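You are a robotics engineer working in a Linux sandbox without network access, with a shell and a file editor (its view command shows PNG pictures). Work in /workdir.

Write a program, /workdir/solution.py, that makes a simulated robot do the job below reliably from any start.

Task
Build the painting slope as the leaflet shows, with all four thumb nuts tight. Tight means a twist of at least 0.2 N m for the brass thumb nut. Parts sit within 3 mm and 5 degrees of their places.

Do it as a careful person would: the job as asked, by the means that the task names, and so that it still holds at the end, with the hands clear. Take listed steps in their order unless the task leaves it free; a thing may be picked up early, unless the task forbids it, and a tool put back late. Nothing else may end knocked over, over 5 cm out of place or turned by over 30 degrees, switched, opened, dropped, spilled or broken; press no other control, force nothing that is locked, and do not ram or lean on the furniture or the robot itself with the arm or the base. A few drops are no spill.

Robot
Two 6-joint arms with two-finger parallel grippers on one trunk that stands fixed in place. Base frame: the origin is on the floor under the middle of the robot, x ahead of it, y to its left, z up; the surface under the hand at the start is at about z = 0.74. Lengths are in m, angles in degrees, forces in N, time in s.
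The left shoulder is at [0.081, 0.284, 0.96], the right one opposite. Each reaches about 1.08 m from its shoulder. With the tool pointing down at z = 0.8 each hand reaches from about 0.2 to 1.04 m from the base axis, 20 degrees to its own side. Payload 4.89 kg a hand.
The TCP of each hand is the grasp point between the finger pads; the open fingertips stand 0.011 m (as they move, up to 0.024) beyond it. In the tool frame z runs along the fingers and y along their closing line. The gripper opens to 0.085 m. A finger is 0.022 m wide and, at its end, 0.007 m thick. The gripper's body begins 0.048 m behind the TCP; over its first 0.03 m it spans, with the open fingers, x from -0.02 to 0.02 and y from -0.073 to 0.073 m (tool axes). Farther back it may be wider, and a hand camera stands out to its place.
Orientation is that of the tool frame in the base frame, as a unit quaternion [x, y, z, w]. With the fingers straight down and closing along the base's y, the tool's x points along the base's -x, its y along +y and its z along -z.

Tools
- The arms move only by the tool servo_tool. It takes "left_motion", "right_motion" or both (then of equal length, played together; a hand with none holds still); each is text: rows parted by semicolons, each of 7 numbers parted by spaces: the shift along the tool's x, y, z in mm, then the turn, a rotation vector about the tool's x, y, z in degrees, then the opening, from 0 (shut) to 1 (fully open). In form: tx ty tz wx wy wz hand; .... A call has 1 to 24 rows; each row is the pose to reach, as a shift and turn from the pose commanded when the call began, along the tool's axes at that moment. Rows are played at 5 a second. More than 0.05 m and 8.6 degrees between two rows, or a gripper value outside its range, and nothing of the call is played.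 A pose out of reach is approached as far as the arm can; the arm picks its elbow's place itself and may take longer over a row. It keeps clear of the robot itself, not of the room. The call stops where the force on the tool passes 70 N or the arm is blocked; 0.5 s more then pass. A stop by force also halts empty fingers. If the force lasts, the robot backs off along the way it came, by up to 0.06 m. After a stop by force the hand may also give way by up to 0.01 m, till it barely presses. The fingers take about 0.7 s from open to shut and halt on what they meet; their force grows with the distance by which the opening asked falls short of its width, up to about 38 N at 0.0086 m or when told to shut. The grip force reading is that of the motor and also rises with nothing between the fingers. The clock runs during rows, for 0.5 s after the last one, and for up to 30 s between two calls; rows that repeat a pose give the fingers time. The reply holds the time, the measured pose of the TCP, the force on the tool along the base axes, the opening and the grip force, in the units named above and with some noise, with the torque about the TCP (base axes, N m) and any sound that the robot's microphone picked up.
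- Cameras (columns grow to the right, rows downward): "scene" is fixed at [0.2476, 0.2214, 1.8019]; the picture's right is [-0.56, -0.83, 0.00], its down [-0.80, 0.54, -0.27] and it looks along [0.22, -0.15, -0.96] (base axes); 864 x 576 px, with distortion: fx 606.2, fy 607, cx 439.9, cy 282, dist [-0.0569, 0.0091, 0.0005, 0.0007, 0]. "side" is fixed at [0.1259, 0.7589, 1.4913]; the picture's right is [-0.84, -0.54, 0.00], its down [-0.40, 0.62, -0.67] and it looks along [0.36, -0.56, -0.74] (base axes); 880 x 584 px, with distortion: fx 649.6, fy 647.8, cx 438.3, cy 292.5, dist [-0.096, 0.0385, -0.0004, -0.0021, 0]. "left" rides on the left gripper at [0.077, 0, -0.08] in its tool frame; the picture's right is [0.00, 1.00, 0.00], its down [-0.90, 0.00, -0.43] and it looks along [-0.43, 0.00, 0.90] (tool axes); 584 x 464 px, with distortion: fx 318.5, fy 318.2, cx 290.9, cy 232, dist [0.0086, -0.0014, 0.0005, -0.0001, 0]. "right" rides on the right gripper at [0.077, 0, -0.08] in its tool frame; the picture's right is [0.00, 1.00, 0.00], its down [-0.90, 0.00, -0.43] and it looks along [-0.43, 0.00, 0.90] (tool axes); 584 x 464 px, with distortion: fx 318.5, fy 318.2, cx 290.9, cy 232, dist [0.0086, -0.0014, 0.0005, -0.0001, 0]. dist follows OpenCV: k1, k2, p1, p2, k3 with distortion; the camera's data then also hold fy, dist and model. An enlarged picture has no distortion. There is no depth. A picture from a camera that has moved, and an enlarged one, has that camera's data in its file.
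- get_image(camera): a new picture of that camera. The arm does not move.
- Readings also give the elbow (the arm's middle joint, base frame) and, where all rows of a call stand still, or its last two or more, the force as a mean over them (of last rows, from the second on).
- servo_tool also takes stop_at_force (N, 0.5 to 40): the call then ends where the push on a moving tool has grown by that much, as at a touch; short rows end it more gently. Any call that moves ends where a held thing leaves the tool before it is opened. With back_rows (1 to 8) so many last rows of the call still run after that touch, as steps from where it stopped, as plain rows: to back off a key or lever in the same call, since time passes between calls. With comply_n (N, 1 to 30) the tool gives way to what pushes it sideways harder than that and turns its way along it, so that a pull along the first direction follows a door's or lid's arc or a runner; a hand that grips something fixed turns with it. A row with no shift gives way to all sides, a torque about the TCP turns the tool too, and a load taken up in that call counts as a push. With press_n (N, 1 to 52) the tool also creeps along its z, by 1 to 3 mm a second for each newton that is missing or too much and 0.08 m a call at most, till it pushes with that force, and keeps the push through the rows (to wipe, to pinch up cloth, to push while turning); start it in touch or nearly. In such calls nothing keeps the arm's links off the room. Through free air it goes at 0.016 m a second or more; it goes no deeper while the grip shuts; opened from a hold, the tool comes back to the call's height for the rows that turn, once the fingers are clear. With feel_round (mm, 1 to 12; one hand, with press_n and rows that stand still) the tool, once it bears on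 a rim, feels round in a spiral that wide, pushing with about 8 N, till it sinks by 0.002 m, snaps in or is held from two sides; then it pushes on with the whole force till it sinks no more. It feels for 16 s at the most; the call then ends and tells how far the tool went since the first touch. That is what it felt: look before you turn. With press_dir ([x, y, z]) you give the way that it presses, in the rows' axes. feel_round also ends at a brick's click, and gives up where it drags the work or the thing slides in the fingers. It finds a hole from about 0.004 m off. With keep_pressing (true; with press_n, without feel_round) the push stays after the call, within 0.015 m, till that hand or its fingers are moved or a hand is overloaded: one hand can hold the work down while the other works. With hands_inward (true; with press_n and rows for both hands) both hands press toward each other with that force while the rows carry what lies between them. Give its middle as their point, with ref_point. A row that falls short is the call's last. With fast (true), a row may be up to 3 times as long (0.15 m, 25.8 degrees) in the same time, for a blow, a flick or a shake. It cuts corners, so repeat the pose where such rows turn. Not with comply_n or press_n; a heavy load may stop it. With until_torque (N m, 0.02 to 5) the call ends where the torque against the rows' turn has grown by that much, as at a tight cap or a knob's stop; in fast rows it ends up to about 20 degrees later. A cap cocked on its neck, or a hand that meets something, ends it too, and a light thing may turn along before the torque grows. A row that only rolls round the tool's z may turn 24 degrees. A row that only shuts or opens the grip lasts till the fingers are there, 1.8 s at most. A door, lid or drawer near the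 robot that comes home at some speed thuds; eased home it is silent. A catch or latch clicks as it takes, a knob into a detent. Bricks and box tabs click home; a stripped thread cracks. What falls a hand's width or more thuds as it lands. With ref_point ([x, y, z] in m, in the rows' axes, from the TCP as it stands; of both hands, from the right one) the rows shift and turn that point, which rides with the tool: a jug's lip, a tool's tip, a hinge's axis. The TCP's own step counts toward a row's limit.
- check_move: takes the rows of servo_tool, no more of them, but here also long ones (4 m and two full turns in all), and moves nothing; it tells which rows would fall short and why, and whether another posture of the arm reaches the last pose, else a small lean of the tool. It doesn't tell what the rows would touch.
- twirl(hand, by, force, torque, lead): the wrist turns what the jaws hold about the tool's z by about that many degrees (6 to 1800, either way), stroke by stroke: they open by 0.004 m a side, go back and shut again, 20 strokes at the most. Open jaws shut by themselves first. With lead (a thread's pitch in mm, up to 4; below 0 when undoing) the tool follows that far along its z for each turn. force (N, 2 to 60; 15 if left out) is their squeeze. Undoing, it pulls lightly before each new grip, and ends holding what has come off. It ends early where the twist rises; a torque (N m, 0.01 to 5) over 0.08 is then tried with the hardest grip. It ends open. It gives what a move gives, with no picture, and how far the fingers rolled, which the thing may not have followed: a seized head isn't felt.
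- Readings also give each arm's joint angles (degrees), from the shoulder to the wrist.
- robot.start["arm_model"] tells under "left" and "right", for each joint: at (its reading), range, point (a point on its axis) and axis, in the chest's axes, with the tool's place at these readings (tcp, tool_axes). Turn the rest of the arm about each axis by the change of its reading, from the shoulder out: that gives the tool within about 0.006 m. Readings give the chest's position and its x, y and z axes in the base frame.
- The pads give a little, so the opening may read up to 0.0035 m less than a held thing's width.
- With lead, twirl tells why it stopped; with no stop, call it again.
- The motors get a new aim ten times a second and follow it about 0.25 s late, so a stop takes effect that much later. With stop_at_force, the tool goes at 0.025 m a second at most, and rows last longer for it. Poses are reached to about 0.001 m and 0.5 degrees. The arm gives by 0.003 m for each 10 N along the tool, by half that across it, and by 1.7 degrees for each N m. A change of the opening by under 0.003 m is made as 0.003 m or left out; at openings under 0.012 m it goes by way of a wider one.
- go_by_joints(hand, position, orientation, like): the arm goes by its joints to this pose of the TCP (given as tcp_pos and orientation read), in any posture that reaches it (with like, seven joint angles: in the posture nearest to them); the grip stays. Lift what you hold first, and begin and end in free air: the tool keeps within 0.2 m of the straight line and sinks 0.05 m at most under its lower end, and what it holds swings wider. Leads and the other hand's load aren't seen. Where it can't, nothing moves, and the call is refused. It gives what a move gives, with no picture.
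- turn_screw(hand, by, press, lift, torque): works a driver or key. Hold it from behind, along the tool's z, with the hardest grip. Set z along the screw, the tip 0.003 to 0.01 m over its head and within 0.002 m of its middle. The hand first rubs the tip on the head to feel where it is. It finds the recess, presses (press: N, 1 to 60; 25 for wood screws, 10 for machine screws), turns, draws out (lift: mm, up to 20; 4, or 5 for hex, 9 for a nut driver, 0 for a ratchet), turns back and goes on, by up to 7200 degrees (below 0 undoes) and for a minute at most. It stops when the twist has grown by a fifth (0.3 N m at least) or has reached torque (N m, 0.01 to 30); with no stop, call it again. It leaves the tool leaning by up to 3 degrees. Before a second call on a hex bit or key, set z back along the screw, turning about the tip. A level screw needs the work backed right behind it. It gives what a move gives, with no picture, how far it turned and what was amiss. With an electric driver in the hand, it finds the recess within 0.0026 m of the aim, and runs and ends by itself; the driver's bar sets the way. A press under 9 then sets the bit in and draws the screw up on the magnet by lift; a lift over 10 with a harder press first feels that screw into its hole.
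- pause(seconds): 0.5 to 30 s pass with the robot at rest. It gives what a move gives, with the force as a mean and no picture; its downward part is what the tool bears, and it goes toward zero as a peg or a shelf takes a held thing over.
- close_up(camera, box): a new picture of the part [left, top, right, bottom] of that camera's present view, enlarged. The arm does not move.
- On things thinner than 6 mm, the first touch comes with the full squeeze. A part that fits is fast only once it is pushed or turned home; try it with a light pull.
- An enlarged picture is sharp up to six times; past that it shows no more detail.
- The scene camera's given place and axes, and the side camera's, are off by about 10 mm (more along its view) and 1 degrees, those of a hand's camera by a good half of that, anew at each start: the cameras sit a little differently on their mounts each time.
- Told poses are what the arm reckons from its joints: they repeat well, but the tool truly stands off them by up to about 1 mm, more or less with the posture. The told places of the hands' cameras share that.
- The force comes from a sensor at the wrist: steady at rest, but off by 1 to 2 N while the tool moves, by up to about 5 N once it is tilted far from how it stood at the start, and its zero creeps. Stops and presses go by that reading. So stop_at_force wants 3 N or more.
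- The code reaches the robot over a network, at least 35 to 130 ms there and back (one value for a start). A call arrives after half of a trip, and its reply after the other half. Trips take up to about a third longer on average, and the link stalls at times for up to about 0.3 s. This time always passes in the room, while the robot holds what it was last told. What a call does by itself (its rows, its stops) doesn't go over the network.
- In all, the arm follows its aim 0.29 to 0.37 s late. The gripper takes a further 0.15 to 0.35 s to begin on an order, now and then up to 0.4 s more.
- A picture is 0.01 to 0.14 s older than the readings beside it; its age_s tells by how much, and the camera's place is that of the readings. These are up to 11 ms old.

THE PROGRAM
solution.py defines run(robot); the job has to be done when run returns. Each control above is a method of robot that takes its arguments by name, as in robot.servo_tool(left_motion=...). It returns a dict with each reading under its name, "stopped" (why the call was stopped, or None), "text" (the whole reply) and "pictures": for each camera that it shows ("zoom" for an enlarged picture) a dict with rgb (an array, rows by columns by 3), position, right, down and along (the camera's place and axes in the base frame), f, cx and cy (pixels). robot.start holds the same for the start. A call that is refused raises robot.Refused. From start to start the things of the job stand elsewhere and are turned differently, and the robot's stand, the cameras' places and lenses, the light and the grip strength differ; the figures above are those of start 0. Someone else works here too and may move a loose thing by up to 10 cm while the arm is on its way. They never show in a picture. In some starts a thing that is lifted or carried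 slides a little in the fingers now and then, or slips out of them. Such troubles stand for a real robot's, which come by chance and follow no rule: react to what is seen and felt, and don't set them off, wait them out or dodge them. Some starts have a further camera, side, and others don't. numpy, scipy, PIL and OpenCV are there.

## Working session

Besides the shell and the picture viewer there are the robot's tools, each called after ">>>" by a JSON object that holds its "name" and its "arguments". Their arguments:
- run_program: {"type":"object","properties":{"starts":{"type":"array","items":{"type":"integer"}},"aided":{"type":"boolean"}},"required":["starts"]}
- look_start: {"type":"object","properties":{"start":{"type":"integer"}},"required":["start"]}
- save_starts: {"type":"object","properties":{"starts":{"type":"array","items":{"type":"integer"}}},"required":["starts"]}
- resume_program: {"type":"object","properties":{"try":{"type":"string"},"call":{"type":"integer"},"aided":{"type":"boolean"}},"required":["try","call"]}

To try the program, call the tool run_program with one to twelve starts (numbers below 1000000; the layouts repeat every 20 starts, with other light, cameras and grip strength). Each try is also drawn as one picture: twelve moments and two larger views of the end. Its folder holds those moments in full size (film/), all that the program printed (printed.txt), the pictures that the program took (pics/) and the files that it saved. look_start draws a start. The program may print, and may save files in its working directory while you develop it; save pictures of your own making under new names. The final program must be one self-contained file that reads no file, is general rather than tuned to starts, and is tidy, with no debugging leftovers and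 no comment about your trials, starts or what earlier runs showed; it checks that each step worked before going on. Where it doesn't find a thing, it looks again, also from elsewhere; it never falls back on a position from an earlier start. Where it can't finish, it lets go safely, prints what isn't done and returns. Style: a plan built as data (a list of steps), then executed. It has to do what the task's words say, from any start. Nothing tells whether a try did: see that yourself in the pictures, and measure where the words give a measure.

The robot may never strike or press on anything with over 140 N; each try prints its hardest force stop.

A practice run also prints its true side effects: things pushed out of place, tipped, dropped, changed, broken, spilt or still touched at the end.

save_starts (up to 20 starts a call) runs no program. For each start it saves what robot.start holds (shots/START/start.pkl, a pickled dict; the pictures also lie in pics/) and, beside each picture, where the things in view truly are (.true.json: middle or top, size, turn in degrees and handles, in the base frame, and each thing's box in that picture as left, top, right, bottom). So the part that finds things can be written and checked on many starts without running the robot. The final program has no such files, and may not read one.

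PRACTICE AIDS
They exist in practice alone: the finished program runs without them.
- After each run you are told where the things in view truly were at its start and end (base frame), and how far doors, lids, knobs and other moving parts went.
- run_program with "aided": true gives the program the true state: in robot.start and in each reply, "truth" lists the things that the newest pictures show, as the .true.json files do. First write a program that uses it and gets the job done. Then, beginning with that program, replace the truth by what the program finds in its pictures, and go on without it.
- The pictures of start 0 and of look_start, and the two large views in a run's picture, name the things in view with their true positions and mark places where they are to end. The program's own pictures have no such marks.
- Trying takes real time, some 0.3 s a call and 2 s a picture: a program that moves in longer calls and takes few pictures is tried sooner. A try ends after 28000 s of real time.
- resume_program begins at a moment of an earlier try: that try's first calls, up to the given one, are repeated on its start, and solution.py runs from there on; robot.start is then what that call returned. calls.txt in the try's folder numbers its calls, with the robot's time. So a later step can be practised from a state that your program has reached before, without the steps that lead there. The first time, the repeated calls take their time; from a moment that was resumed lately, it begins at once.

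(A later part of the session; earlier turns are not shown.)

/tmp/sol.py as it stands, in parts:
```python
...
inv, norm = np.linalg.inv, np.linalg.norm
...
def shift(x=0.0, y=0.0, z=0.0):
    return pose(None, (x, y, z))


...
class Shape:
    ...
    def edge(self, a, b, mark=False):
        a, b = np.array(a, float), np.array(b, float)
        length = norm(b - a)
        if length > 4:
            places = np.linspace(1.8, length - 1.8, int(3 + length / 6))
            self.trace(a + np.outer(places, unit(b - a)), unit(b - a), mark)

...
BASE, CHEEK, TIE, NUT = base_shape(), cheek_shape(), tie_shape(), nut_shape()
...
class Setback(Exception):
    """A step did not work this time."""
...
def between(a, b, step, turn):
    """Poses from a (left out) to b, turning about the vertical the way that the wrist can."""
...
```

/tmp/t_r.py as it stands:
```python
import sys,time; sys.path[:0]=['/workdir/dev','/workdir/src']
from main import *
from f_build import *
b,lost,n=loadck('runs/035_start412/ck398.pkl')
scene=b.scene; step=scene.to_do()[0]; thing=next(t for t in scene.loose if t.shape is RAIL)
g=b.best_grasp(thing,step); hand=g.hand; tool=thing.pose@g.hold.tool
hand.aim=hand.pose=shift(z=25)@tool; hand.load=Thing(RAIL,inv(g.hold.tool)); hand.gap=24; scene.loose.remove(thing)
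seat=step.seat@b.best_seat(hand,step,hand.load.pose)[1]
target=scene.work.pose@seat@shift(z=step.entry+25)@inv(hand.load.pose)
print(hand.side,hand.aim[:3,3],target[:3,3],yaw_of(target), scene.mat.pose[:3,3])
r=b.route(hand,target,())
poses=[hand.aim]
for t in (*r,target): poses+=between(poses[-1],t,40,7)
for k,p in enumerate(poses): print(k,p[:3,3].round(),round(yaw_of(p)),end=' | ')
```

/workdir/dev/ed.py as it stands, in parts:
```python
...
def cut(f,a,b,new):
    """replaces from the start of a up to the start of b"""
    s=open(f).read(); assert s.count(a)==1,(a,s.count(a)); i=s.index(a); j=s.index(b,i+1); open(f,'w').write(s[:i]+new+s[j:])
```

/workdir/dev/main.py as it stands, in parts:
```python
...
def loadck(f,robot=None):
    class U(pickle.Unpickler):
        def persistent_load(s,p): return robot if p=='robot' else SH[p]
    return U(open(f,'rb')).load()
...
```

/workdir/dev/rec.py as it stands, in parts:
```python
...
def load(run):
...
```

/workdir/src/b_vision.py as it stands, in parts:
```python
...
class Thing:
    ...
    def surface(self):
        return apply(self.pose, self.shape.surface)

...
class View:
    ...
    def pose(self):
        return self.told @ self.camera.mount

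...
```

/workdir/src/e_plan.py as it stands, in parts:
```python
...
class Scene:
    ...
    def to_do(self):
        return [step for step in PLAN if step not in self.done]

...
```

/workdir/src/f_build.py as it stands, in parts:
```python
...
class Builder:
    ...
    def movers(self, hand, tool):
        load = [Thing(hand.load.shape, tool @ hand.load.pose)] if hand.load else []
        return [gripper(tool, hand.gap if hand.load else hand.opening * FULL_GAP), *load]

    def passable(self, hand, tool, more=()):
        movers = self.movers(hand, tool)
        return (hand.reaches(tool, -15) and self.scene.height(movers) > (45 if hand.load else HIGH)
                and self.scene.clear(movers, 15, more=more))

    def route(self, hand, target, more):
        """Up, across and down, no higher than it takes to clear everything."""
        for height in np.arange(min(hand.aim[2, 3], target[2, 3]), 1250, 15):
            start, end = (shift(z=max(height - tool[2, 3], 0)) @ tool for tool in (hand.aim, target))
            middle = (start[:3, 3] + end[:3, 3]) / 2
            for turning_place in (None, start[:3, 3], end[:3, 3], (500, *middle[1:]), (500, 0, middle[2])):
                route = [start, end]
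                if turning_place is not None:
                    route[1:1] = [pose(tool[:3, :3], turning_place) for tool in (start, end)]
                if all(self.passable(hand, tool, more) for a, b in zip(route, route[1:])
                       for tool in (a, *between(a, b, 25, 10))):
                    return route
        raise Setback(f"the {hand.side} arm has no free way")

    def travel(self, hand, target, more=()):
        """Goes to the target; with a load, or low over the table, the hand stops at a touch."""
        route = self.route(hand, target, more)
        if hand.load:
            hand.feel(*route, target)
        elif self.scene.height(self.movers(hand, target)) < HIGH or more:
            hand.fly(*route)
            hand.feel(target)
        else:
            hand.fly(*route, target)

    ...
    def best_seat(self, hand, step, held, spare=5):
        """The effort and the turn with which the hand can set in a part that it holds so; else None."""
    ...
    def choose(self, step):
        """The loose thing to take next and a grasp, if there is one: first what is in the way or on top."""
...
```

```bash
cd /workdir; cat src/e_plan.py; cat src/c_hand.py
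```

```text
from d_find import *  # build: drop


# ---------------------------------------------------------------- the plan

@dataclass(eq=False)
class Step:
    name: str
    shape: Shape
    seat: np.ndarray         # where the part ends, in the base's frame
    entry: float             # how far above its seat it first meets its counterpart,
    guided: float            # how far above it is surely led by that,
    lowest: float = -1.0     # and how far down the fingers take it


ACROSS = spin(Z, 90)
RAIL_TOPS = {-STUD_X: LOW_SEAT + 24, STUD_X: cheek_height(STUD_X) + 12}

PLAN = [
    *(Step(f"cheek {n}", CHEEK, shift(y=y), TENON_LENGTH, 8.5) for n, y in enumerate((SPAN, -SPAN), 1)),
    Step("tie bar", TIE, shift(NOTCH_X, 0, NOTCH_FLOOR) @ ACROSS, 30, 9),
    *(Step(f"slat {n}", SLAT, shift(x, 0, cheek_height(x)) @ spin(Y, -SLOPE) @ shift(z=4.5) @ ACROSS,
           PEG_LENGTH, 5.7, -1 if n == 1 else 4.3) for n, x in enumerate(PEG_XS[::-1], 1)),
    Step("thin rail", RAIL, shift(STUD_X, 0, RAIL_TOPS[STUD_X] - 6) @ ACROSS, 24.5, 21),
    Step("thick ledge", LEDGE, shift(-STUD_X, 0, RAIL_TOPS[-STUD_X] - 12) @ ACROSS, 36.5, 33),
    *(Step(f"thumb nut {n}", NUT, shift(x, y, RAIL_TOPS[x] + 9), 12.5, 9.5, 5)
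      for n, (x, y) in enumerate(itertools.product((-STUD_X, STUD_X), (-SPAN, SPAN)), 1)),
]
NUT_TORQUES = (0.27, 0.27, 0.27, 0.24, 0.22, 0.22)       # N m, asked for in turn: a weak grip gives less


def assembly(steps):
    shape = base_shape()
    for step in steps:
        shape.add(step.shape, step.seat)
    return shape


def covers(upper, lower):
    """Whether the part of one step keeps that of an earlier step from coming off."""
    return (PLAN.index(upper) > PLAN.index(lower)
            and distance(Thing(upper.shape, upper.seat), Thing(lower.shape, shift(z=8) @ lower.seat)) < -0.5)


# ---------------------------------------------------------------- ways to hold a part

@dataclass
class Hold:
    tool: np.ndarray         # in the part's frame
    width: float             # of the part between the fingers
    cost: float
    final: bool = False      # whether the part can be set in from it


GRIPS = {                        # from above: width, height of the fingertips, places along the part
    CHEEK: (14, 9, (20, 0, 40)), TIE: (10, -4, (-28, -10, -45, 10, 30)), NUT: (26, -4, (0,)),
    SLAT: (20, 0.5, (-10, -35, 15, 40)), RAIL: (24, 0.5, (-10, -35, 15, 40)), LEDGE: (24, 0, (-10, -35, 15, 40)),
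}
REGRASP_COST = 600
DETOUR_COST = 900                # of a grasp after which the part has to be laid down or passed on


def final_holds(shape):
    width, tips, places = GRIPS[shape]
    for (rank, place), flip in itertools.product(enumerate(places), (0, 180) if shape is CHEEK else (0,)):
        yield Hold(shift(place, 0, tips + fingertip(width)) @ spin(Z, flip) @ DOWN, width, 100 * rank, True)


def side_holds(shape):
    """Holds across a long part from all round it, for one that lies on its side or leans."""
    places = PEG_XS[:4] - 2 if shape is CHEEK else (0, 25, -25, 50, -50, 72, -72, 106, -106)
    best_place = 0 if shape in (SLAT, RAIL) else 50       # the others need room for a second hand
    for place, face, slant in itertools.product(places, range(0, 360, 90), (0, 10, -10, 20, -20)):
        roll = spin(X, face + slant)
        section = apply(inv(roll), shape.surface[abs(shape.surface[:, 0] - place) < 11])
        (_, left, low), (_, right, high) = section.min(axis=0), section.max(axis=0)
        if right - left < 60:
            for rank, depth in enumerate(np.minimum(high - low, 16) * np.array([0.85, 0.7, 0.55])):
                tool = roll @ shift(place, (left + right) / 2, high - depth + fingertip(right - left))
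                for flip in (0, 180):
                    yield Hold(tool @ spin(Z, flip) @ DOWN, right - left,
                               REGRASP_COST + 2 * abs(abs(place) - best_place) + 15 * abs(slant) + 60 * rank)


def leaning_holds():
    """Holds across a nut's wheel at a slant to its axis, for one that is not upright."""
    for lean, aside, depth in itertools.product(range(-165, 180, 15), (0, 5, -5), (4, 1.5)):
        yield Hold(spin(Y, lean) @ shift(aside, 0, fingertip(26) - depth) @ DOWN, 26,
                   REGRASP_COST + 8 * abs(lean) + 400 * (abs(lean) > 150) + 8 * abs(aside) - 20 * depth)


@functools.cache
def holds(shape):
    spare = [Hold(turn @ hold.tool, hold.width, hold.cost) for hold in leaning_holds()
             for turn in symmetries(NUT)] if shape is NUT else list(side_holds(shape))
    return [Hold(turn @ hold.tool, hold.width, hold.cost, True)
            for hold in final_holds(shape) for turn in symmetries(shape)] + spare


def squared(shape, held, gap):
    """The pose in the tool frame to which the flat fingers have turned a part; None if the gap fits none."""
    def section(part):
        points = apply(part, shape.surface)
        return points[abs(points[:, 0]) < 11 + 10 * (shape is NUT)]

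    normals = [unit(np.cross(held[:3, 2], np.cross(Y, held[:3, 2]))) if shape is NUT else held[:3, 1], held[:3, 2]]
    if len(section(held)):
        pivot = section(held).mean(axis=0)
        for normal in sorted(normals, key=lambda normal: -abs(normal[1])):
            turn = pose(Rotation.align_vectors([Y], [normal * np.copysign(1, normal[1])])[0].as_matrix())
            part = shift(*pivot) @ turn @ shift(*-pivot) @ held
            sides = section(part)[:, 1]
            if -4.5 < gap - np.ptp(sides) < 2.5:
                return shift(y=-(sides.min() + sides.max()) / 2) @ part


def tilt(tool):
    return angle(tool[:3, 2], -Z)


def gripper(tool, gap):
    return Thing(hand_shape(round(gap)), tool)


def misfit(step, pose_in_base):
    """The twist from the step's seat to a part, leaving out turns that change nothing."""
    if step.shape is NUT:
        local = inv(step.seat) @ pose_in_base
        return np.r_[local[:3, 3], angle(local[:3, 2], Z), 0, 0]
    return min((to_twist(inv(step.seat) @ pose_in_base @ turn) for turn in symmetries(step.shape)),
               key=lambda twist: norm(twist[3:]))


def higher_end(off):
    """How far the higher end of a part with this misfit is above its seat."""
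    return off[2] + SPAN * np.radians(abs(off[4]))


# ---------------------------------------------------------------- the table

class Scene:
    """What is known of the things on the table. The work is the base with all that is built on it."""

    def __init__(self):
        self.work = self.mat = self.leaflet = self.table = None
        self.done, self.loose = [], []
        self.complete = False     # whether the last search found all loose parts
        self.clutter = np.zeros((0, 3))

    def things(self, but=None):
        return [thing for thing in (self.work, self.leaflet, *self.loose) if thing and thing is not but]

    def set_done(self, steps):
        self.done, self.work.shape = steps, assembly(steps)

    def to_do(self):
        return [step for step in PLAN if step not in self.done]

    def seat(self, step):
        return self.work.pose @ step.seat

    def seat_of(self, thing):
        return next((step for step in self.to_do() if self.at_seat(step, thing)), None)

    def misfit(self, step, part_pose):
        return misfit(step, inv(self.work.pose) @ part_pose)

    def height(self, movers):
        """How far the lowest of the movers is above the mat or the table."""
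        points = np.concatenate([mover.surface for mover in movers])
        return (points[:, 2] - (ground(self.mat, points, 1) if self.mat else TABLE)).min()

    def clear(self, movers, margin, but=None, more=()):
        return all(distance(mover, thing) > margin for thing in (*self.things(but), *more) for mover in movers)

    def rooms(self, movers, but=None):
        """How near the movers come to the ground and to each of the things."""
        return np.array([self.height(movers),
                         *(min(distance(mover, thing) for mover in movers) for thing in self.things(but))])

    def cluttered(self, mover, margin):
        near = self.clutter[norm(self.clutter - mover.pose[:3, 3], axis=1) < 140]
        return len(near) > 0 and (mover.clearance(near) < margin).sum() > 2

    def in_the_way(self, thing, step):
        """Whether a loose thing lies where the step's part and the fingers have to pass."""
        part = [self.seat(step) @ shift(z=rise) for rise in range(0, 90, 8)]
        hold = next(final_holds(step.shape))
        movers = [Thing(step.shape, place) for place in part] + [gripper(part[1] @ hold.tool, hold.width + 8)]
        return any(distance(mover, thing) < 1.5 for mover in movers)

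    def aloft(self, thing):
        return thing.surface[:, 2].max() > TABLE + 27 and distance(thing, self.work) < 3

    def buried(self, thing):
        """Whether another loose thing lies on this one."""
        lifted, lowered = (Thing(thing.shape, shift(z=rise) @ thing.pose) for rise in (5, -5))
        return any(distance(lifted, other) < min(distance(lowered, other) - 3, 0)
                   for other in self.loose if other is not thing)

    def at_seat(self, step, thing):
        """Whether the thing is the step's part and has begun to go in."""
        off = self.misfit(step, thing.pose) if thing.shape is step.shape else np.full(6, 99)
        return norm(off[:2]) < 3 and off[2] < step.entry + 2 and norm(off[3:]) < 13

    def is_home(self, step, thing):
        off, clamped = self.misfit(step, thing.pose), step.shape in (RAIL, LEDGE, NUT)
        return (norm(off[:2]) < 2 and higher_end(off) < (2.6 if clamped else 1.8)
                and norm(off[3:]) < (7 if step.shape is NUT else 4))

    def fit_seated(self, step, views):
        """Fits the step's part at its seat, where it was last seen, and at heights where it may be stuck."""
        others = [thing for thing in self.things() if not self.at_seat(step, thing)]
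        guesses = [thing.pose for thing in self.loose if self.at_seat(step, thing)]
        best = Fit(self.seat(step))
        for guess in [best.pose, *guesses, *(best.pose @ shift(z=rise) for rise in np.arange(4, step.entry + 3, 4))]:
            found = fit(step.shape, guess, views, (0.7, 0.7, 2, 1.5, 1.5, 0.5), others)
            best = found if found.score > best.score + 0.05 else best
            if best.score > 0.8:
                break
        return best

    def find_fixtures(self, survey):
        """Finds the work, the mat and the leaflet; returns whether the work is there."""
        self.mat = find_fixture(survey, MAT_PATTERN, (2, 2, 2, 0.1, 0.1, 0.3))[0] or self.mat
        if not self.mat:
            return False
        self.table, behind_mat = survey.table_top(self.mat), self.mat.pose[:2, 3] + [(120, -390), (600, 390)]
        survey.confine("paper", *behind_mat)             # in glare, a bare table looks like paper too
        self.leaflet = find_fixture(survey, LEAFLET_PATTERN, (10, 15, 1, 0.1, 0.1, 2))[0] or self.leaflet
        base, score = find_fixture(survey, BASE_PATTERN, (3, 3, 4, 1, 1, 1))
        if not self.done:
            self.work = Thing(BASE, base.pose) if score > 0.3 else None
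            return bool(self.work)
        guesses = [self.work.pose] + ([base.pose, base.pose @ spin(Z, 180)] if base else [])
        found = max((fit(self.work.shape, guess, survey.views, (3, 3, 2, 0.5, 0.5, 1)) for guess in guesses),
                    key=lambda result: result.score)
        note("work found", found.score, to_twist(inv(self.work.pose) @ found.pose))  # build: drop
        if found.score > 0.4:
            self.work.pose = found.pose
        return found.score > 0.4

    def stays(self, step, views):
        """Whether a part that was set in is still home, as far as it can be seen."""
        blockers = [Thing(assembly(other for other in self.done if other is not step), self.work.pose), *self.loose]
        part = Thing(step.shape, self.seat(step))
        views = best_views(part, views, blockers, 4)
        found = fit(step.shape, part.pose, views, (0.5, 0.5, 0.5, 0.5, 0.3, 0.3), blockers)
        note("  stays", step.name, found.score, found.count)  # build: drop
        return found.score > 0.55 or found.count < 60

    def find_loose(self, views, seed):
        """Finds the parts that are not built in: at their seats, where they were, or anywhere."""
        self.loose = [thing for thing in self.loose if not self.seat_of(thing)]
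        for step in PLAN[:max(map(PLAN.index, self.done), default=-1) + 2]:
            if step not in self.done:
                found = self.fit_seated(step, best_views(Thing(step.shape, self.seat(step)), views, self.things(), 4))
                self.loose[:0] = [Thing(step.shape, found.pose)] * bool(found.score > 0.65)
        wanted = [step.shape for step in self.to_do()]
        for thing in list(self.loose):
            others = self.things(thing)
            found, merit = appraise(thing, best_views(thing, views, others), others, self.mat)
            if thing.shape in wanted and (self.seat_of(thing) or merit > SURE and not thing.doubted):
                wanted.remove(thing.shape)
                thing.pose = found.pose
            else:
                self.loose.remove(thing)
        survey = Survey(views, seed, [self.mat, *self.things()], self.table)
        for thing in self.things():
            survey.carve(thing)
        parts = find_parts(survey, wanted, self.things(), self.mat)
        self.loose += [thing for thing, _ in parts]
        self.complete = sum(merit > GOOD for _, merit in parts) == len(wanted)
        self.clutter = survey.clutter()
        for thing in self.loose: note("  loose", thing.shape.name, thing.middle, angle(thing.pose[:3, 2], Z), heading(thing.pose[:3, 0]))  # build: drop

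    def take_stock(self, views, seed):
        """Finds the loose parts, and takes back the steps whose parts have come off."""
        self.find_loose(views, seed)
        seen = [step for step in self.done if self.stays(step, views)]
        staying = [step for step in self.done if step in seen or any(covers(other, step) for other in seen)]
        if staying != self.done:
            self.set_done(staying)
            self.find_loose(views, seed)
from b_vision import *  # build: drop


# ---------------------------------------------------------------- the hands

DOWN = pose(np.diag([-1.0, 1.0, -1.0]))
CAMERA_IN_TOOL = pose(np.c_[(0, 1, 0), (-0.90238, 0, -0.43094), (-0.43094, 0, 0.90238)], (77, 0, -80))
FULL_GAP = 85.3


class Setback(Exception):
    """A step did not work this time."""


def yaw_of(tool):
    """How far the tool is turned about the vertical from its usual way of pointing down."""
    _, _, z, w = Rotation.from_matrix((tool @ DOWN)[:3, :3]).as_quat(canonical=True)
    return np.degrees(2 * np.arctan2(z, w))


def tool_at(position, yaw=0.0, lean=0.0):
    """The tool pointing down, turned by yaw, its tip swung toward its camera's side by lean."""
    return pose(None, position) @ spin(Z, yaw) @ spin(Y, lean) @ DOWN


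def tool_viewing(point, distance, yaw=0.0, lean=15.0):
    """The tool pose whose camera has the point in the middle of its picture."""
    camera = tool_at((0, 0, 0), yaw, lean) @ CAMERA_IN_TOOL
    return tool_at(point - camera[:3, 2] * distance - camera[:3, 3], yaw, lean)


def between(a, b, step, turn):
    """Poses from a (left out) to b, turning about the vertical the way that the wrist can."""
    yaws = yaw_of(a), yaw_of(b)
    leans = [to_twist(spin(Z, -yaw) @ tool @ DOWN)[3:] for yaw, tool in zip(yaws, (a, b))]
    travel, swing = norm(b[:3, 3] - a[:3, 3]), np.hypot(yaws[1] - yaws[0], norm(leans[1] - leans[0]))
    count = int(max(1, np.ceil(travel / step), np.ceil(swing / turn)))
    return [pose(None, (1 - k) * a[:3, 3] + k * b[:3, 3]) @ spin(Z, (1 - k) * yaws[0] + k * yaws[1])
            @ from_twist(np.r_[0, 0, 0, (1 - k) * leans[0] + k * leans[1]]) @ DOWN
            for k in np.arange(1, count + 1) / count]


class Hand:
    """One arm with its gripper and camera. aim is the pose last commanded, pose the one read."""

    def __init__(self, robot, side):
        self.robot, self.side = robot, side
        self.sign = 1 if side == "left" else -1
        self.camera = Camera(side)
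        self.opening = 1.0
        self.load = None          # the thing in the fingers, with its pose in the tool frame
        self.mishaps = 0          # setbacks with this hand since a part was last set in
        self.barred = []          # poses that the arm has failed to get to
        self.bias = np.zeros(3)   # from the position that is read to the one that pictures tell
        self.evidence = np.diag([0.1, 0.1, 0.1, 0.01, 0])    # normal equations for that and the camera's depth
        self.read(robot.start)
        self.lose_aim()
        self.shoulder = np.array([60, 420 * self.sign, 960])

    def reaches(self, tool, spare=0.0):
        """Whether the arm can put the tool there without being stretched, folded or wrung."""
        wrist = apply(tool, (0, 0, -242)) - self.shoulder
        out, from_other_arm = norm(wrist[:2]), norm(wrist[:2] + (0, 2 * self.shoulder[1]))
        if min(out, from_other_arm) < 330 + spare or any(alike(tool, barred, 40) for barred in self.barred):
            return False
        bearing = heading(wrist) + self.sign * np.degrees(np.arcsin(134 / out))
        across = spin(Z, bearing)[:3, 1]
        forearm_end = wrist + self.sign * 134 * across - 100 * unit(np.cross(tool[:3, 2], across))
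        return norm(forearm_end) < 808 - spare and abs(yaw_of(tool) - bearing) < 165

    def read(self, reply):
        reading = {key[len(self.side) + 1:]: value for key, value in reply.items()
                   if key.startswith(self.side + "_")}
        self.pose = pose(Rotation.from_quat(reading["orientation"]).as_matrix(),
                         np.array(reading["tcp_pos"]) * 1000 + self.bias)
        self.gap = reading["finger_gap"] * 1000
        self.wound = -self.sign * reading["joint angles"][-1]       # the wrist's roll about the tool's z
        self.force = np.array(reading.get("mean force", reading["ft_force"]), float)  # build: drop
        return reply

    def lose_aim(self):
        """After a call that ends where the robot decides, its aim is known only from the reading."""
        self.aim, self.landings, self.landed = self.pose.copy(), 0, False

    def rows(self, poses):
        return "; ".join(" ".join(f"{value:.3f}" for value in (*to_twist(inv(self.aim) @ p), self.opening))
                         for p in poses)

    def play(self, poses, **options):
        """Runs through the poses; returns why the robot stopped, or None."""
        for first in range(0, len(poses), 24):
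            part = poses[first:first + 24]
            reply = self.read(self.robot.servo_tool(**{self.side + "_motion": self.rows(part)}, **options))
            stopped = reply["stopped"]
            if "out of reach" in reply["text"]:
                stopped = "out of reach"
                self.barred += [part[:int(row)][-1] for row in re.findall(r"\(row ([1-9]\d*)", reply["text"])]
            if stopped or "press_n" in options or "comply_n" in options:
                self.lose_aim()
            else:
                self.aim, self.landed = part[-1].copy(), False
            if stopped:
                return stopped

    def go(self, *targets, step=40.0, turn=7.0, **options):
        poses = [self.aim]
        for target in targets:
            poses += between(poses[-1], target, step, turn)
        return self.play(poses[1:] + [poses[-1]] * 2, **options)

    def fly(self, *targets, **options):
        """A move through free air."""
        stopped = self.go(*targets, **options)
        if stopped:
            raise Setback(f"the {self.side} arm was stopped: {stopped}")
        self.landed = True

    def feel(self, *targets):
        """A slow move that should be free, but ends at a light touch; tilting upsets the force reading."""
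        tilting = max(angle(self.aim[:3, 2], target[:3, 2]) for target in targets)
        self.fly(*targets, stop_at_force=4 + 0.08 * tilting)

    def grip(self, gap):
        self.opening = float(np.clip(gap / FULL_GAP, 0, 1))
        self.play([self.aim] * 2)

    def unwind(self):
        """Rolls the wrist half way back if it is wound far round."""
        if abs(self.wound) > 120:
            self.play([self.aim @ spin(Z, -part * self.wound) for part in np.linspace(0.1, 0.5, 5)])

    def twirl(self, torque):
        """Screws on what is between the fingers and lets go of it; returns why the turning stopped."""
        reply = self.read(self.robot.twirl(hand=self.side, by=1800, force=20, torque=torque, lead=1))
        self.lose_aim()
        self.load, self.opening = None, self.gap / FULL_GAP
        self.unwind()
        return reply["stopped"] or ""

    def rest(self, seconds=0.5):
        self.read(self.robot.pause(seconds=seconds))

    def look(self):
        """A picture from the hand's camera; the place told with it is steadier than the readings."""
        view = View(self.camera, self.robot.get_image(camera=self.side)["pictures"][self.side])
        told, along = view.told @ inv(CAMERA_IN_TOOL), view.told[:3, 2]
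        rows = np.c_[np.eye(3), along, (told - self.pose)[:3, 3] + self.bias]
        self.evidence += rows.T @ rows
        self.bias, depth = np.split(np.linalg.solve(self.evidence[:4, :4], self.evidence[:4, 4]), [3])
        self.pose = shift(*-depth * along) @ told
        if self.landed:           # the arm lands a little off each time, but on its aim on average
            self.landings, self.landed = min(self.landings + 1, 3), False
            self.aim = self.aim @ from_twist(to_twist(inv(self.aim) @ self.pose) / self.landings)
        view.gripper = Thing(finger_shape(self.gap), self.pose)
        return view
```

```bash
cd /workdir; python /tmp/t_r.py; echo; ls runs/035_start412 | head -50; cat dev/main.py; cat dev/ed.py
```

```text
left [410.51   7.43 804.88] [647.86 105.95 899.42] -4.531115620937054 [559.76   2.98 746.74]
0 [411.   7. 805.] -89 | 1 [411.   7. 835.] -89 | 2 [440.   5. 846.] -89 | 3 [470.   2. 856.] -89 | 4 [500.   0. 867.] -89 | 5 [500.   0. 867.] -83 | 6 [500.   0. 867.] -76 | 7 [500.   0. 867.] -70 | 8 [500.   0. 867.] -63 | 9 [500.   0. 867.] -57 | 10 [500.   0. 867.] -50 | 11 [500.   0. 867.] -44 | 12 [500.   0. 867.] -37 | 13 [500.   0. 867.] -31 | 14 [500.   0. 867.] -24 | 15 [500.   0. 867.] -18 | 16 [500.   0. 867.] -11 | 17 [500.   0. 867.] -5 | 18 [530.  21. 874.] -5 | 19 [559.  42. 880.] -5 | 20 [589.  64. 887.] -5 | 21 [618.  85. 893.] -5 | 22 [648. 106. 899.] -5 | 23 [648. 106. 899.] -5 | 
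calls.log
calls.txt
ck0.pkl
ck105.pkl
ck129.pkl
ck138.pkl
ck175.pkl
ck200.pkl
ck224.pkl
ck237.pkl
ck275.pkl
ck299.pkl
ck312.pkl
ck349.pkl
ck374.pkl
ck398.pkl
ck411.pkl
ck482.pkl
ck486.pkl
ck521.pkl
ck527.pkl
ck55.pkl
ck596.pkl
ck602.pkl
ck671.pkl
ck79.pkl
film
film.png
log.pkl
out.txt
pics
printed.txt
solution.py
# dev driver: checkpoints between steps, resume, deliberate drops
import sys,os,pickle,json,traceback,io,time,shutil,re
os.environ['OMP_NUM_THREADS']=os.environ['OPENBLAS_NUM_THREADS']='1'
sys.path[:0]=['/workdir/dev',os.environ.get('SRC','/workdir/src')]
import f_build as B
import numpy as np
from rec import Rec
import cv2; cv2.setNumThreads(1)
SH={k:getattr(B,k) for k in('BASE','CHEEK','TIE','SLAT','RAIL','LEDGE','NUT','MAT','LEAFLET')}
SH.update({s.name+'#':s for s in B.PLAN}); ID={id(v):k for k,v in SH.items()}
class Pk(pickle.Pickler):
    def persistent_id(s,o):
        if isinstance(o,Rec): return 'robot'
        return ID.get(id(o))
def loadck(f,robot=None):
    class U(pickle.Unpickler):
        def persistent_load(s,p): return robot if p=='robot' else SH[p]
    return U(open(f,'rb')).load()
class Stop(BaseException): pass
def dropper(prob,seed):
    """opens the fingers somewhere on the way to the seat, once a step, with the chance prob(step index)"""
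    rng=np.random.default_rng(seed); seen=set(); set_in=B.Builder.set_in; travel=B.Builder.travel; armed=[0]
    def s_in(b,hand,step):
        k=B.PLAN.index(step); armed[0]=k not in seen and rng.random()<prob(k); seen.add(k); return set_in(b,hand,step)
    def trav(b,hand,target,more=()):
        if armed[0] and hand.load:
            armed[0]=0; poses=[hand.aim]
            for t in (*b.route(hand,target,more),target): poses+=B.between(poses[-1],t,10,4)
            n=rng.integers(2,len(poses)+1); hand.play(poses[1:n],stop_at_force=6)
            print('DROP',hand.load.shape.name,'%d/%d'%(n,len(poses)),(hand.pose@hand.load.pose)[:3,3],'call',b.robot.n)
            hand.grip(hand.gap+10); hand.play([hand.aim]*2); hand.grip(0); raise B.Setback('dropped')
        return travel(b,hand,target,more)
    B.Builder.set_in=s_in; B.Builder.travel=trav
def main(robot,resume=None,last=99,hook=None,drops=None,seed=0,setbacks=None,quick=False):
    real=sys.stdout; sys.stdout=open('out.txt','w',buffering=1)
    robot=Rec(robot); t0=time.time(); start=int(re.findall(r'start(\d+)',os.getcwd())[-1])
    if drops: dropper(drops,[seed,start])
    if setbacks: B.MOST_SETBACKS=setbacks
    if resume:
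        b,lost,n0=loadck('/workdir/runs/'+resume,robot); robot.n=n0
    else: b=B.Builder(robot)
    b.lost=bool(resume) and lost
    def checkpoint(b,steps,lost):
        step=steps[0] if steps else B.PLAN[-1]; k=B.PLAN.index(step)
        Pk(open('ck%d.pkl'%robot.n,'wb')).dump((b,lost,robot.n))
        print('==',k,step.name,'call',robot.n,'lost' if lost else '','real %.0f cpu %.0f'%(time.time()-t0,time.process_time())); robot.name=step.name
        if k>last: raise Stop
        if hook: hook(b,step,lost)
    B.checkpoint=checkpoint
    try:
        B.build(b); b.leave(); print('UNDONE',[s.name for s in b.scene.to_do()][:1])
    except Stop: pass
    except Exception: traceback.print_exc(file=sys.stdout)
    sys.stdout.flush(); sys.stdout=real
A,Bv,C,D,E,F=('/workdir/src/%s.py'%n for n in 'a_geometry b_vision c_hand d_find e_plan f_build'.split())
def sub(f,a,b,n=1):
    s=open(f).read(); assert s.count(a)>=1,(f,a); assert n!=1 or s.count(a)==1,(f,a,s.count(a)); open(f,'w').write(s.replace(a,b))
def cut(f,a,b,new):
    """replaces from the start of a up to the start of b"""
    s=open(f).read(); assert s.count(a)==1,(a,s.count(a)); i=s.index(a); j=s.index(b,i+1); open(f,'w').write(s[:i]+new+s[j:])
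```

```bash
cd /workdir; cat > /tmp/e1.py <<'EOF'
import sys; sys.path[:0]=['/workdir/dev']
from ed import *
cut(F,"    def route(self, hand, target, more):","    def travel(",'''    def route(self, hand, target, more):
        """Up, across and down, no higher than it takes; a load rather goes higher than by the table's edge."""
        ways = itertools.product(np.arange(min(hand.aim[2, 3], target[2, 3]), 1250, 15), range(5))
        for height, way in sorted(ways, key=lambda option: option[0] + 120 * bool(hand.load and option[1] > 2)):
            start, end = (shift(z=max(height - tool[2, 3], 0)) @ tool for tool in (hand.aim, target))
            middle = (start[:3, 3] + end[:3, 3]) / 2
            turning_place = (None, end[:3, 3], start[:3, 3], (500, *middle[1:]), (500, 0, middle[2]))[way]
            route = [start, end]
            if turning_place is not None:
                route[1:1] = [pose(tool[:3, :3], turning_place) for tool in (start, end)]
            if all(self.passable(hand, tool, more) for a, b in zip(route, route[1:])
                   for tool in (a, *between(a, b, 25, 10))):
                return route
        raise Setback(f"the {hand.side} arm has no free way")

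''')
EOF
python /tmp/e1.py; python /tmp/t_r.py; echo
cat > /tmp/t_r2.py <<'EOF'
import sys,time,glob,os; sys.path[:0]=['/workdir/dev',sys.argv[1]]
os.environ['SRC']=sys.argv[1]
from main import *
from f_build import *
for run in sorted(glob.glob('/workdir/runs/035_start41*')):
    out=[]
    for f in sorted(glob.glob(run+'/ck*.pkl'),key=lambda f:int(f.split('ck')[-1][:-4])):
        b,lost,n=loadck(f)
        if lost or not b.scene.to_do(): continue
        scene=b.scene; step=scene.to_do()[0]
        if step.shape is NUT: continue
        try:
            thing,g=b.choose(step)
        except Setback: continue
        if not g or not g.hold.final or thing.shape is not step.shape: continue
        hand=g.hand; tool=thing.pose@g.hold.tool
        hand.aim=hand.pose=shift(z=25)@tool; hand.load=Thing(step.shape,inv(g.hold.tool)); hand.gap=g.hold.width; scene.loose.remove(thing)
        bs=b.best_seat(hand,step,hand.load.pose)
        if not bs: continue
        seat=step.seat@bs[1]
        target=scene.work.pose@seat@shift(z=step.entry+25)@inv(hand.load.pose)
        r=b.route(hand,target,())
        poses=[hand.aim]
        for t in (*r,target): poses+=between(poses[-1],t,10,4)
        L=[Thing(step.shape,p@hand.load.pose).surface for p in poses]
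        x0=L[0][:,0].min(); xm=min(l[:,0].min() for l in L); zm=max(l[:,2].min() for l in L)
        # highest while near the edge
        near=[l[:,2].min()-748 for l in L if l[:,0].min()<400]
        out.append('%s:%d/%d z%d n%d(%d) p%d'%(step.name[:2],x0,xm,zm-748,len(near),max(near,default=0),len(poses)))
    print(run[-3:],' | '.join(out))
EOF
timeout 280 python /tmp/t_r2.py /workdir/src > /tmp/o1 2>&1 & timeout 280 python /tmp/t_r2.py /tmp/src_v10 > /tmp/o2 2>&1; wait; cat /tmp/o1; echo; cat /tmp/o2
```

```text
left [410.51   7.43 804.88] [647.86 105.95 899.42] -4.531115620937054 [559.76   2.98 746.74]
0 [411.   7. 805.] -89 | 1 [411.   7. 835.] -89 | 2 [411.   7. 865.] -89 | 3 [411.   7. 865.] -89 | 4 [411.   7. 865.] -83 | 5 [411.   7. 865.] -76 | 6 [411.   7. 865.] -70 | 7 [411.   7. 865.] -63 | 8 [411.   7. 865.] -57 | 9 [411.   7. 865.] -50 | 10 [411.   7. 865.] -44 | 11 [411.   7. 865.] -37 | 12 [411.   7. 865.] -31 | 13 [411.   7. 865.] -24 | 14 [411.   7. 865.] -18 | 15 [411.   7. 865.] -11 | 16 [411.   7. 865.] -5 | 17 [444.  22. 870.] -5 | 18 [478.  36. 875.] -5 | 19 [512.  50. 880.] -5 | 20 [546.  64. 885.] -5 | 21 [580.  78. 890.] -5 | 22 [614.  92. 894.] -5 | 23 [648. 106. 899.] -5 | 24 [648. 106. 899.] -5 | 
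410 ch:602/602 z55 n0(0) p31 | ch:602/602 z55 n0(0) p19 | ti:583/583 z86 n0(0) p58 | sl:573/573 z96 n0(0) p64 | sl:574/573 z101 n0(0) p57 | sl:574/573 z83 n0(0) p58 | sl:628/628 z87 n0(0) p68 | sl:448/448 z103 n0(0) p36 | th:498/498 z122 n0(0) p37 | th:551/551 z97 n0(0) p16
411 ch:603/603 z55 n0(0) p33 | ch:602/602 z55 n0(0) p20 | ti:626/626 z85 n0(0) p58 | sl:574/574 z96 n0(0) p62 | sl:686/675 z115 n0(0) p40 | sl:640/638 z96 n0(0) p77 | sl:491/491 z101 n0(0) p35 | sl:607/602 z115 n0(0) p37 | th:498/498 z120 n0(0) p36 | th:551/551 z96 n0(0) p15
412 ch:504/495 z101 n0(0) p44 | ch:503/503 z56 n0(0) p31 | ti:485/485 z86 n0(0) p41 | sl:469/469 z115 n0(0) p43 | sl:471/471 z115 n0(0) p33 | sl:470/470 z116 n0(0) p32 | sl:470/470 z115 n0(0) p45 | sl:496/496 z115 n0(0) p48 | sl:469/469 z115 n0(0) p48 | sl:471/471 z115 n0(0) p47 | sl:471/471 z116 n0(0) p37 | th:396/304 z119 n40(97) p57
413 ch:504/504 z115 n0(0) p45 | ch:504/497 z55 n0(0) p24 | ti:485/485 z116 n0(0) p40 | sl:382/382 z95 n17(71) p51 | sl:474/474 z89 n0(0) p56 | sl:475/475 z101 n0(0) p43 | sl:485/485 z100 n0(0) p36 | sl:474/474 z100 n0(0) p27 | th:398/398 z120 n6(70) p36 | th:452/452 z95 n0(0) p26 | th:452/443 z101 n0(0) p38
414 
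415 ch:510/510 z55 n0(0) p33 | ch:510/510 z55 n0(0) p21 | sl:477/477 z96 n0(0) p69 | sl:478/478 z89 n0(0) p63 | sl:478/478 z82 n0(0) p58 | sl:478/478 z100 n0(0) p58 | sl:479/474 z115 n0(0) p39 | th:403/403 z122 n0(0) p36 | th:457/457 z96 n0(0) p15
416 ch:553/553 z55 n0(0) p33 | ch:553/553 z55 n0(0) p23 | ti:475/475 z99 n0(0) p45 | sl:524/523 z101 n0(0) p59 | sl:524/524 z93 n0(0) p58 | sl:524/523 z88 n0(0) p62 | sl:544/542 z81 n0(0) p75 | sl:570/570 z101 n0(0) p23 | th:449/449 z117 n0(0) p45 | th:501/501 z96 n0(0) p22
417 ch:552/552 z115 n0(0) p43 | ch:550/548 z55 n0(0) p29 | ti:535/535 z115 n0(0) p40 | sl:429/429 z93 n0(0) p42 | sl:460/460 z86 n0(0) p51 | sl:509/509 z99 n0(0) p40 | sl:523/523 z99 n0(0) p42 | sl:512/512 z99 n0(0) p29 | th:437/348 z118 n23(90) p62 | th:490/490 z99 n0(0) p33
418 ch:553/553 z115 n0(0) p51 | ch:553/553 z56 n0(0) p15 | ti:535/534 z86 n0(0) p58 | sl:464/463 z96 n0(0) p72 | sl:524/524 z89 n0(0) p62 | sl:524/524 z82 n0(0) p57 | sl:524/524 z100 n0(0) p57 | sl:524/523 z115 n0(0) p38 | th:423/423 z121 n0(0) p38 | th:502/502 z96 n0(0) p15 | th:494/494 z95 n0(0) p16
419 ch:562/562 z55 n0(0) p32 | ch:562/562 z56 n0(0) p19 | ti:544/544 z85 n0(0) p55 | sl:528/528 z96 n0(0) p45 | sl:529/529 z90 n0(0) p34 | sl:529/529 z101 n0(0) p41 | sl:528/528 z101 n0(0) p50 | sl:530/530 z101 n0(0) p33 | th:428/356 z122 n31(69) p85 | th:508/508 z97 n0(0) p63

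410 ch:602/602 z55 n0(0) p31 | ch:602/602 z55 n0(0) p19 | ti:583/583 z86 n0(0) p58 | sl:573/573 z96 n0(0) p64 | sl:574/573 z101 n0(0) p57 | sl:574/573 z83 n0(0) p58 | sl:628/628 z87 n0(0) p68 | sl:448/448 z103 n0(0) p36 | th:498/482 z122 n0(0) p41 | th:551/482 z97 n0(0) p27
411 ch:603/603 z55 n0(0) p33 | ch:602/602 z55 n0(0) p20 | ti:626/626 z85 n0(0) p58 | sl:574/574 z96 n0(0) p62 | sl:686/394 z100 n5(100) p91 | sl:640/638 z96 n0(0) p77 | sl:491/491 z101 n0(0) p35 | sl:607/419 z100 n0(0) p72 | th:498/487 z120 n0(0) p40 | th:551/487 z96 n0(0) p27
412 ch:504/495 z101 n0(0) p44 | ch:503/503 z56 n0(0) p31 | ti:485/485 z86 n0(0) p41 | sl:469/469 z115 n0(0) p43 | sl:471/471 z115 n0(0) p33 | sl:470/470 z116 n0(0) p32 | sl:470/470 z115 n0(0) p45 | sl:496/496 z115 n0(0) p48 | sl:469/469 z115 n0(0) p48 | sl:471/471 z115 n0(0) p47 | sl:471/471 z116 n0(0) p37 | th:396/393 z119 n10(87) p56
413 ch:504/383 z85 n11(85) p75 | ch:504/497 z55 n0(0) p24 | ti:485/485 z116 n0(0) p40 | sl:382/382 z95 n17(71) p51 | sl:474/474 z89 n0(0) p56 | sl:475/475 z101 n0(0) p43 | sl:485/485 z100 n0(0) p36 | sl:474/474 z100 n0(0) p27 | th:398/397 z120 n6(88) p53 | th:452/452 z95 n0(0) p26 | th:452/394 z96 n12(91) p54
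414 
415 ch:510/510 z55 n0(0) p33 | ch:510/510 z55 n0(0) p21 | sl:477/477 z96 n0(0) p69 | sl:478/478 z89 n0(0) p63 | sl:478/478 z82 n0(0) p58 | sl:478/478 z100 n0(0) p58 | sl:479/394 z100 n7(100) p59 | th:403/403 z122 n0(0) p36 | th:457/457 z96 n0(0) p15
416 ch:553/553 z55 n0(0) p33 | ch:553/553 z55 n0(0) p23 | ti:475/475 z99 n0(0) p45 | sl:524/394 z94 n6(91) p77 | sl:524/524 z93 n0(0) p58 | sl:524/523 z88 n0(0) p62 | sl:544/542 z81 n0(0) p75 | sl:570/570 z101 n0(0) p23 | th:449/449 z117 n0(0) p47 | th:501/501 z96 n0(0) p22
417 ch:552/383 z85 n11(85) p89 | ch:550/548 z55 n0(0) p29 | ti:535/535 z115 n0(0) p40 | sl:429/429 z93 n0(0) p42 | sl:460/460 z86 n0(0) p51 | sl:509/509 z99 n0(0) p40 | sl:523/523 z99 n0(0) p42 | sl:512/512 z99 n0(0) p29 | th:437/348 z118 n23(90) p62 | th:490/393 z93 n7(89) p57
418 ch:553/383 z85 n6(85) p62 | ch:553/553 z56 n0(0) p15 | ti:535/534 z86 n0(0) p58 | sl:464/463 z96 n0(0) p72 | sl:524/524 z89 n0(0) p62 | sl:524/524 z82 n0(0) p57 | sl:524/524 z100 n0(0) p57 | sl:524/419 z100 n0(0) p61 | th:423/423 z121 n0(0) p41 | th:502/487 z96 n0(0) p18 | th:494/494 z95 n0(0) p16
419 ch:562/562 z55 n0(0) p32 | ch:562/562 z56 n0(0) p19 | ti:544/544 z85 n0(0) p55 | sl:528/394 z96 n6(84) p80 | sl:529/529 z90 n0(0) p34 | sl:529/529 z101 n0(0) p41 | sl:528/528 z101 n0(0) p50 | sl:530/530 z101 n0(0) p33 | th:428/394 z122 n13(88) p85 | th:508/394 z97 n12(76) p66
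```

```bash
cd /workdir; cat > /tmp/e1.py <<'EOF'
import sys; sys.path[:0]=['/workdir/dev']
from ed import *
cut(F,"    def route(self, hand, target, more):","    def travel(",'''    def route(self, hand, target, more):
        """Up, across and down, no higher than it takes; a load rather goes higher than near the table's edge."""
        def front(tool):
            return self.movers(hand, tool)[-1].surface[:, 0].min()

        limits = [0] + [min(front(hand.aim), front(target), 470) - 10] * bool(hand.load)
        options = itertools.product(np.arange(min(hand.aim[2, 3], target[2, 3]), 1250, 15), limits)
        for height, limit in sorted(options, key=lambda option: option[0] - 120 * bool(option[1])):
            start, end = (shift(z=max(height - tool[2, 3], 0)) @ tool for tool in (hand.aim, target))
            middle = (start[:3, 3] + end[:3, 3]) / 2
            for turning_place in (None, start[:3, 3], end[:3, 3], (500, *middle[1:]), (500, 0, middle[2])):
                route = [start, end]
                if turning_place is not None:
                    route[1:1] = [pose(tool[:3, :3], turning_place) for tool in (start, end)]
                if all(front(tool) > limit and self.passable(hand, tool, more)
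                       for a, b in zip(route, route[1:]) for tool in (a, *between(a, b, 25, 10))):
                    return route
        raise Setback(f"the {hand.side} arm has no free way")

''')
EOF
python /tmp/e1.py; time python /tmp/t_r.py; echo; time timeout 500 python /tmp/t_r2.py /workdir/src
```

```text
left [410.51   7.43 804.88] [647.86 105.95 899.42] -4.531115620937054 [559.76   2.98 746.74]
0 [411.   7. 805.] -89 | 1 [411.   7. 835.] -89 | 2 [440.   5. 846.] -89 | 3 [470.   2. 856.] -89 | 4 [500.   0. 867.] -89 | 5 [500.   0. 867.] -83 | 6 [500.   0. 867.] -76 | 7 [500.   0. 867.] -70 | 8 [500.   0. 867.] -63 | 9 [500.   0. 867.] -57 | 10 [500.   0. 867.] -50 | 11 [500.   0. 867.] -44 | 12 [500.   0. 867.] -37 | 13 [500.   0. 867.] -31 | 14 [500.   0. 867.] -24 | 15 [500.   0. 867.] -18 | 16 [500.   0. 867.] -11 | 17 [500.   0. 867.] -5 | 18 [530.  21. 874.] -5 | 19 [559.  42. 880.] -5 | 20 [589.  64. 887.] -5 | 21 [618.  85. 893.] -5 | 22 [648. 106. 899.] -5 | 23 [648. 106. 899.] -5 | 
410 ch:602/602 z55 n0(0) p31 | ch:602/602 z55 n0(0) p19 | ti:583/583 z86 n0(0) p58 | sl:573/573 z96 n0(0) p64 | sl:574/573 z101 n0(0) p57 | sl:574/573 z83 n0(0) p58 | sl:628/628 z87 n0(0) p68 | sl:448/448 z103 n0(0) p36 | th:498/482 z122 n0(0) p41 | th:551/482 z97 n0(0) p27
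411 ch:603/603 z55 n0(0) p33 | ch:602/602 z55 n0(0) p20 | ti:626/626 z85 n0(0) p58 | sl:574/574 z96 n0(0) p62 | sl:686/675 z115 n0(0) p40 | sl:640/638 z96 n0(0) p77 | sl:491/491 z101 n0(0) p35 | sl:607/602 z115 n0(0) p37 | th:498/487 z120 n0(0) p40 | th:551/487 z96 n0(0) p27
412 ch:504/495 z101 n0(0) p44 | ch:503/503 z56 n0(0) p31 | ti:485/485 z86 n0(0) p41 | sl:469/469 z115 n0(0) p43 | sl:471/471 z115 n0(0) p33 | sl:470/470 z116 n0(0) p32 | sl:470/470 z115 n0(0) p45 | sl:496/496 z115 n0(0) p48 | sl:469/469 z115 n0(0) p48 | sl:471/471 z115 n0(0) p47 | sl:471/471 z116 n0(0) p37 | th:396/393 z119 n10(87) p56
413 ch:504/504 z115 n0(0) p45 | ch:504/497 z55 n0(0) p24 | ti:485/485 z116 n0(0) p40 | sl:382/382 z95 n17(71) p51 | sl:474/474 z89 n0(0) p56 | sl:475/475 z101 n0(0) p43 | sl:485/485 z100 n0(0) p36 | sl:474/474 z100 n0(0) p27 | th:398/397 z120 n6(88) p53 | th:452/452 z95 n0(0) p26 | th:452/443 z101 n0(0) p38
414 
415 ch:510/510 z55 n0(0) p33 | ch:510/510 z55 n0(0) p21 | sl:477/477 z96 n0(0) p69 | sl:478/478 z89 n0(0) p63 | sl:478/478 z82 n0(0) p58 | sl:478/478 z100 n0(0) p58 | sl:479/474 z115 n0(0) p39 | th:403/403 z122 n0(0) p36 | th:457/457 z96 n0(0) p15
416 ch:553/553 z55 n0(0) p33 | ch:553/553 z55 n0(0) p23 | ti:475/475 z99 n0(0) p45 | sl:524/523 z101 n0(0) p59 | sl:524/524 z93 n0(0) p58 | sl:524/523 z88 n0(0) p62 | sl:544/542 z81 n0(0) p75 | sl:570/570 z101 n0(0) p23 | th:449/449 z117 n0(0) p47 | th:501/501 z96 n0(0) p22
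417 ch:552/552 z115 n0(0) p43 | ch:550/548 z55 n0(0) p29 | ti:535/535 z115 n0(0) p40 | sl:429/429 z93 n0(0) p42 | sl:460/460 z86 n0(0) p51 | sl:509/509 z99 n0(0) p40 | sl:523/523 z99 n0(0) p42 | sl:512/512 z99 n0(0) p29 | th:437/437 z119 n0(0) p64 | th:490/490 z99 n0(0) p33
418 ch:553/553 z115 n0(0) p51 | ch:553/553 z56 n0(0) p15 | ti:535/534 z86 n0(0) p58 | sl:464/463 z96 n0(0) p72 | sl:524/524 z89 n0(0) p62 | sl:524/524 z82 n0(0) p57 | sl:524/524 z100 n0(0) p57 | sl:524/523 z115 n0(0) p38 | th:423/423 z121 n0(0) p41 | th:502/487 z96 n0(0) p18 | th:494/494 z95 n0(0) p16
419 ch:562/562 z55 n0(0) p32 | ch:562/562 z56 n0(0) p19 | ti:544/544 z85 n0(0) p55 | sl:528/528 z96 n0(0) p45 | sl:529/529 z90 n0(0) p34 | sl:529/529 z101 n0(0) p41 | sl:528/528 z101 n0(0) p50 | sl:530/530 z101 n0(0) p33 | th:428/428 z122 n0(0) p50 | th:508/508 z97 n0(0) p63
real	0m1.030s
user	0m0.971s
sys	0m0.052s

real	1m15.235s
user	1m15.144s
sys	0m0.068s
```

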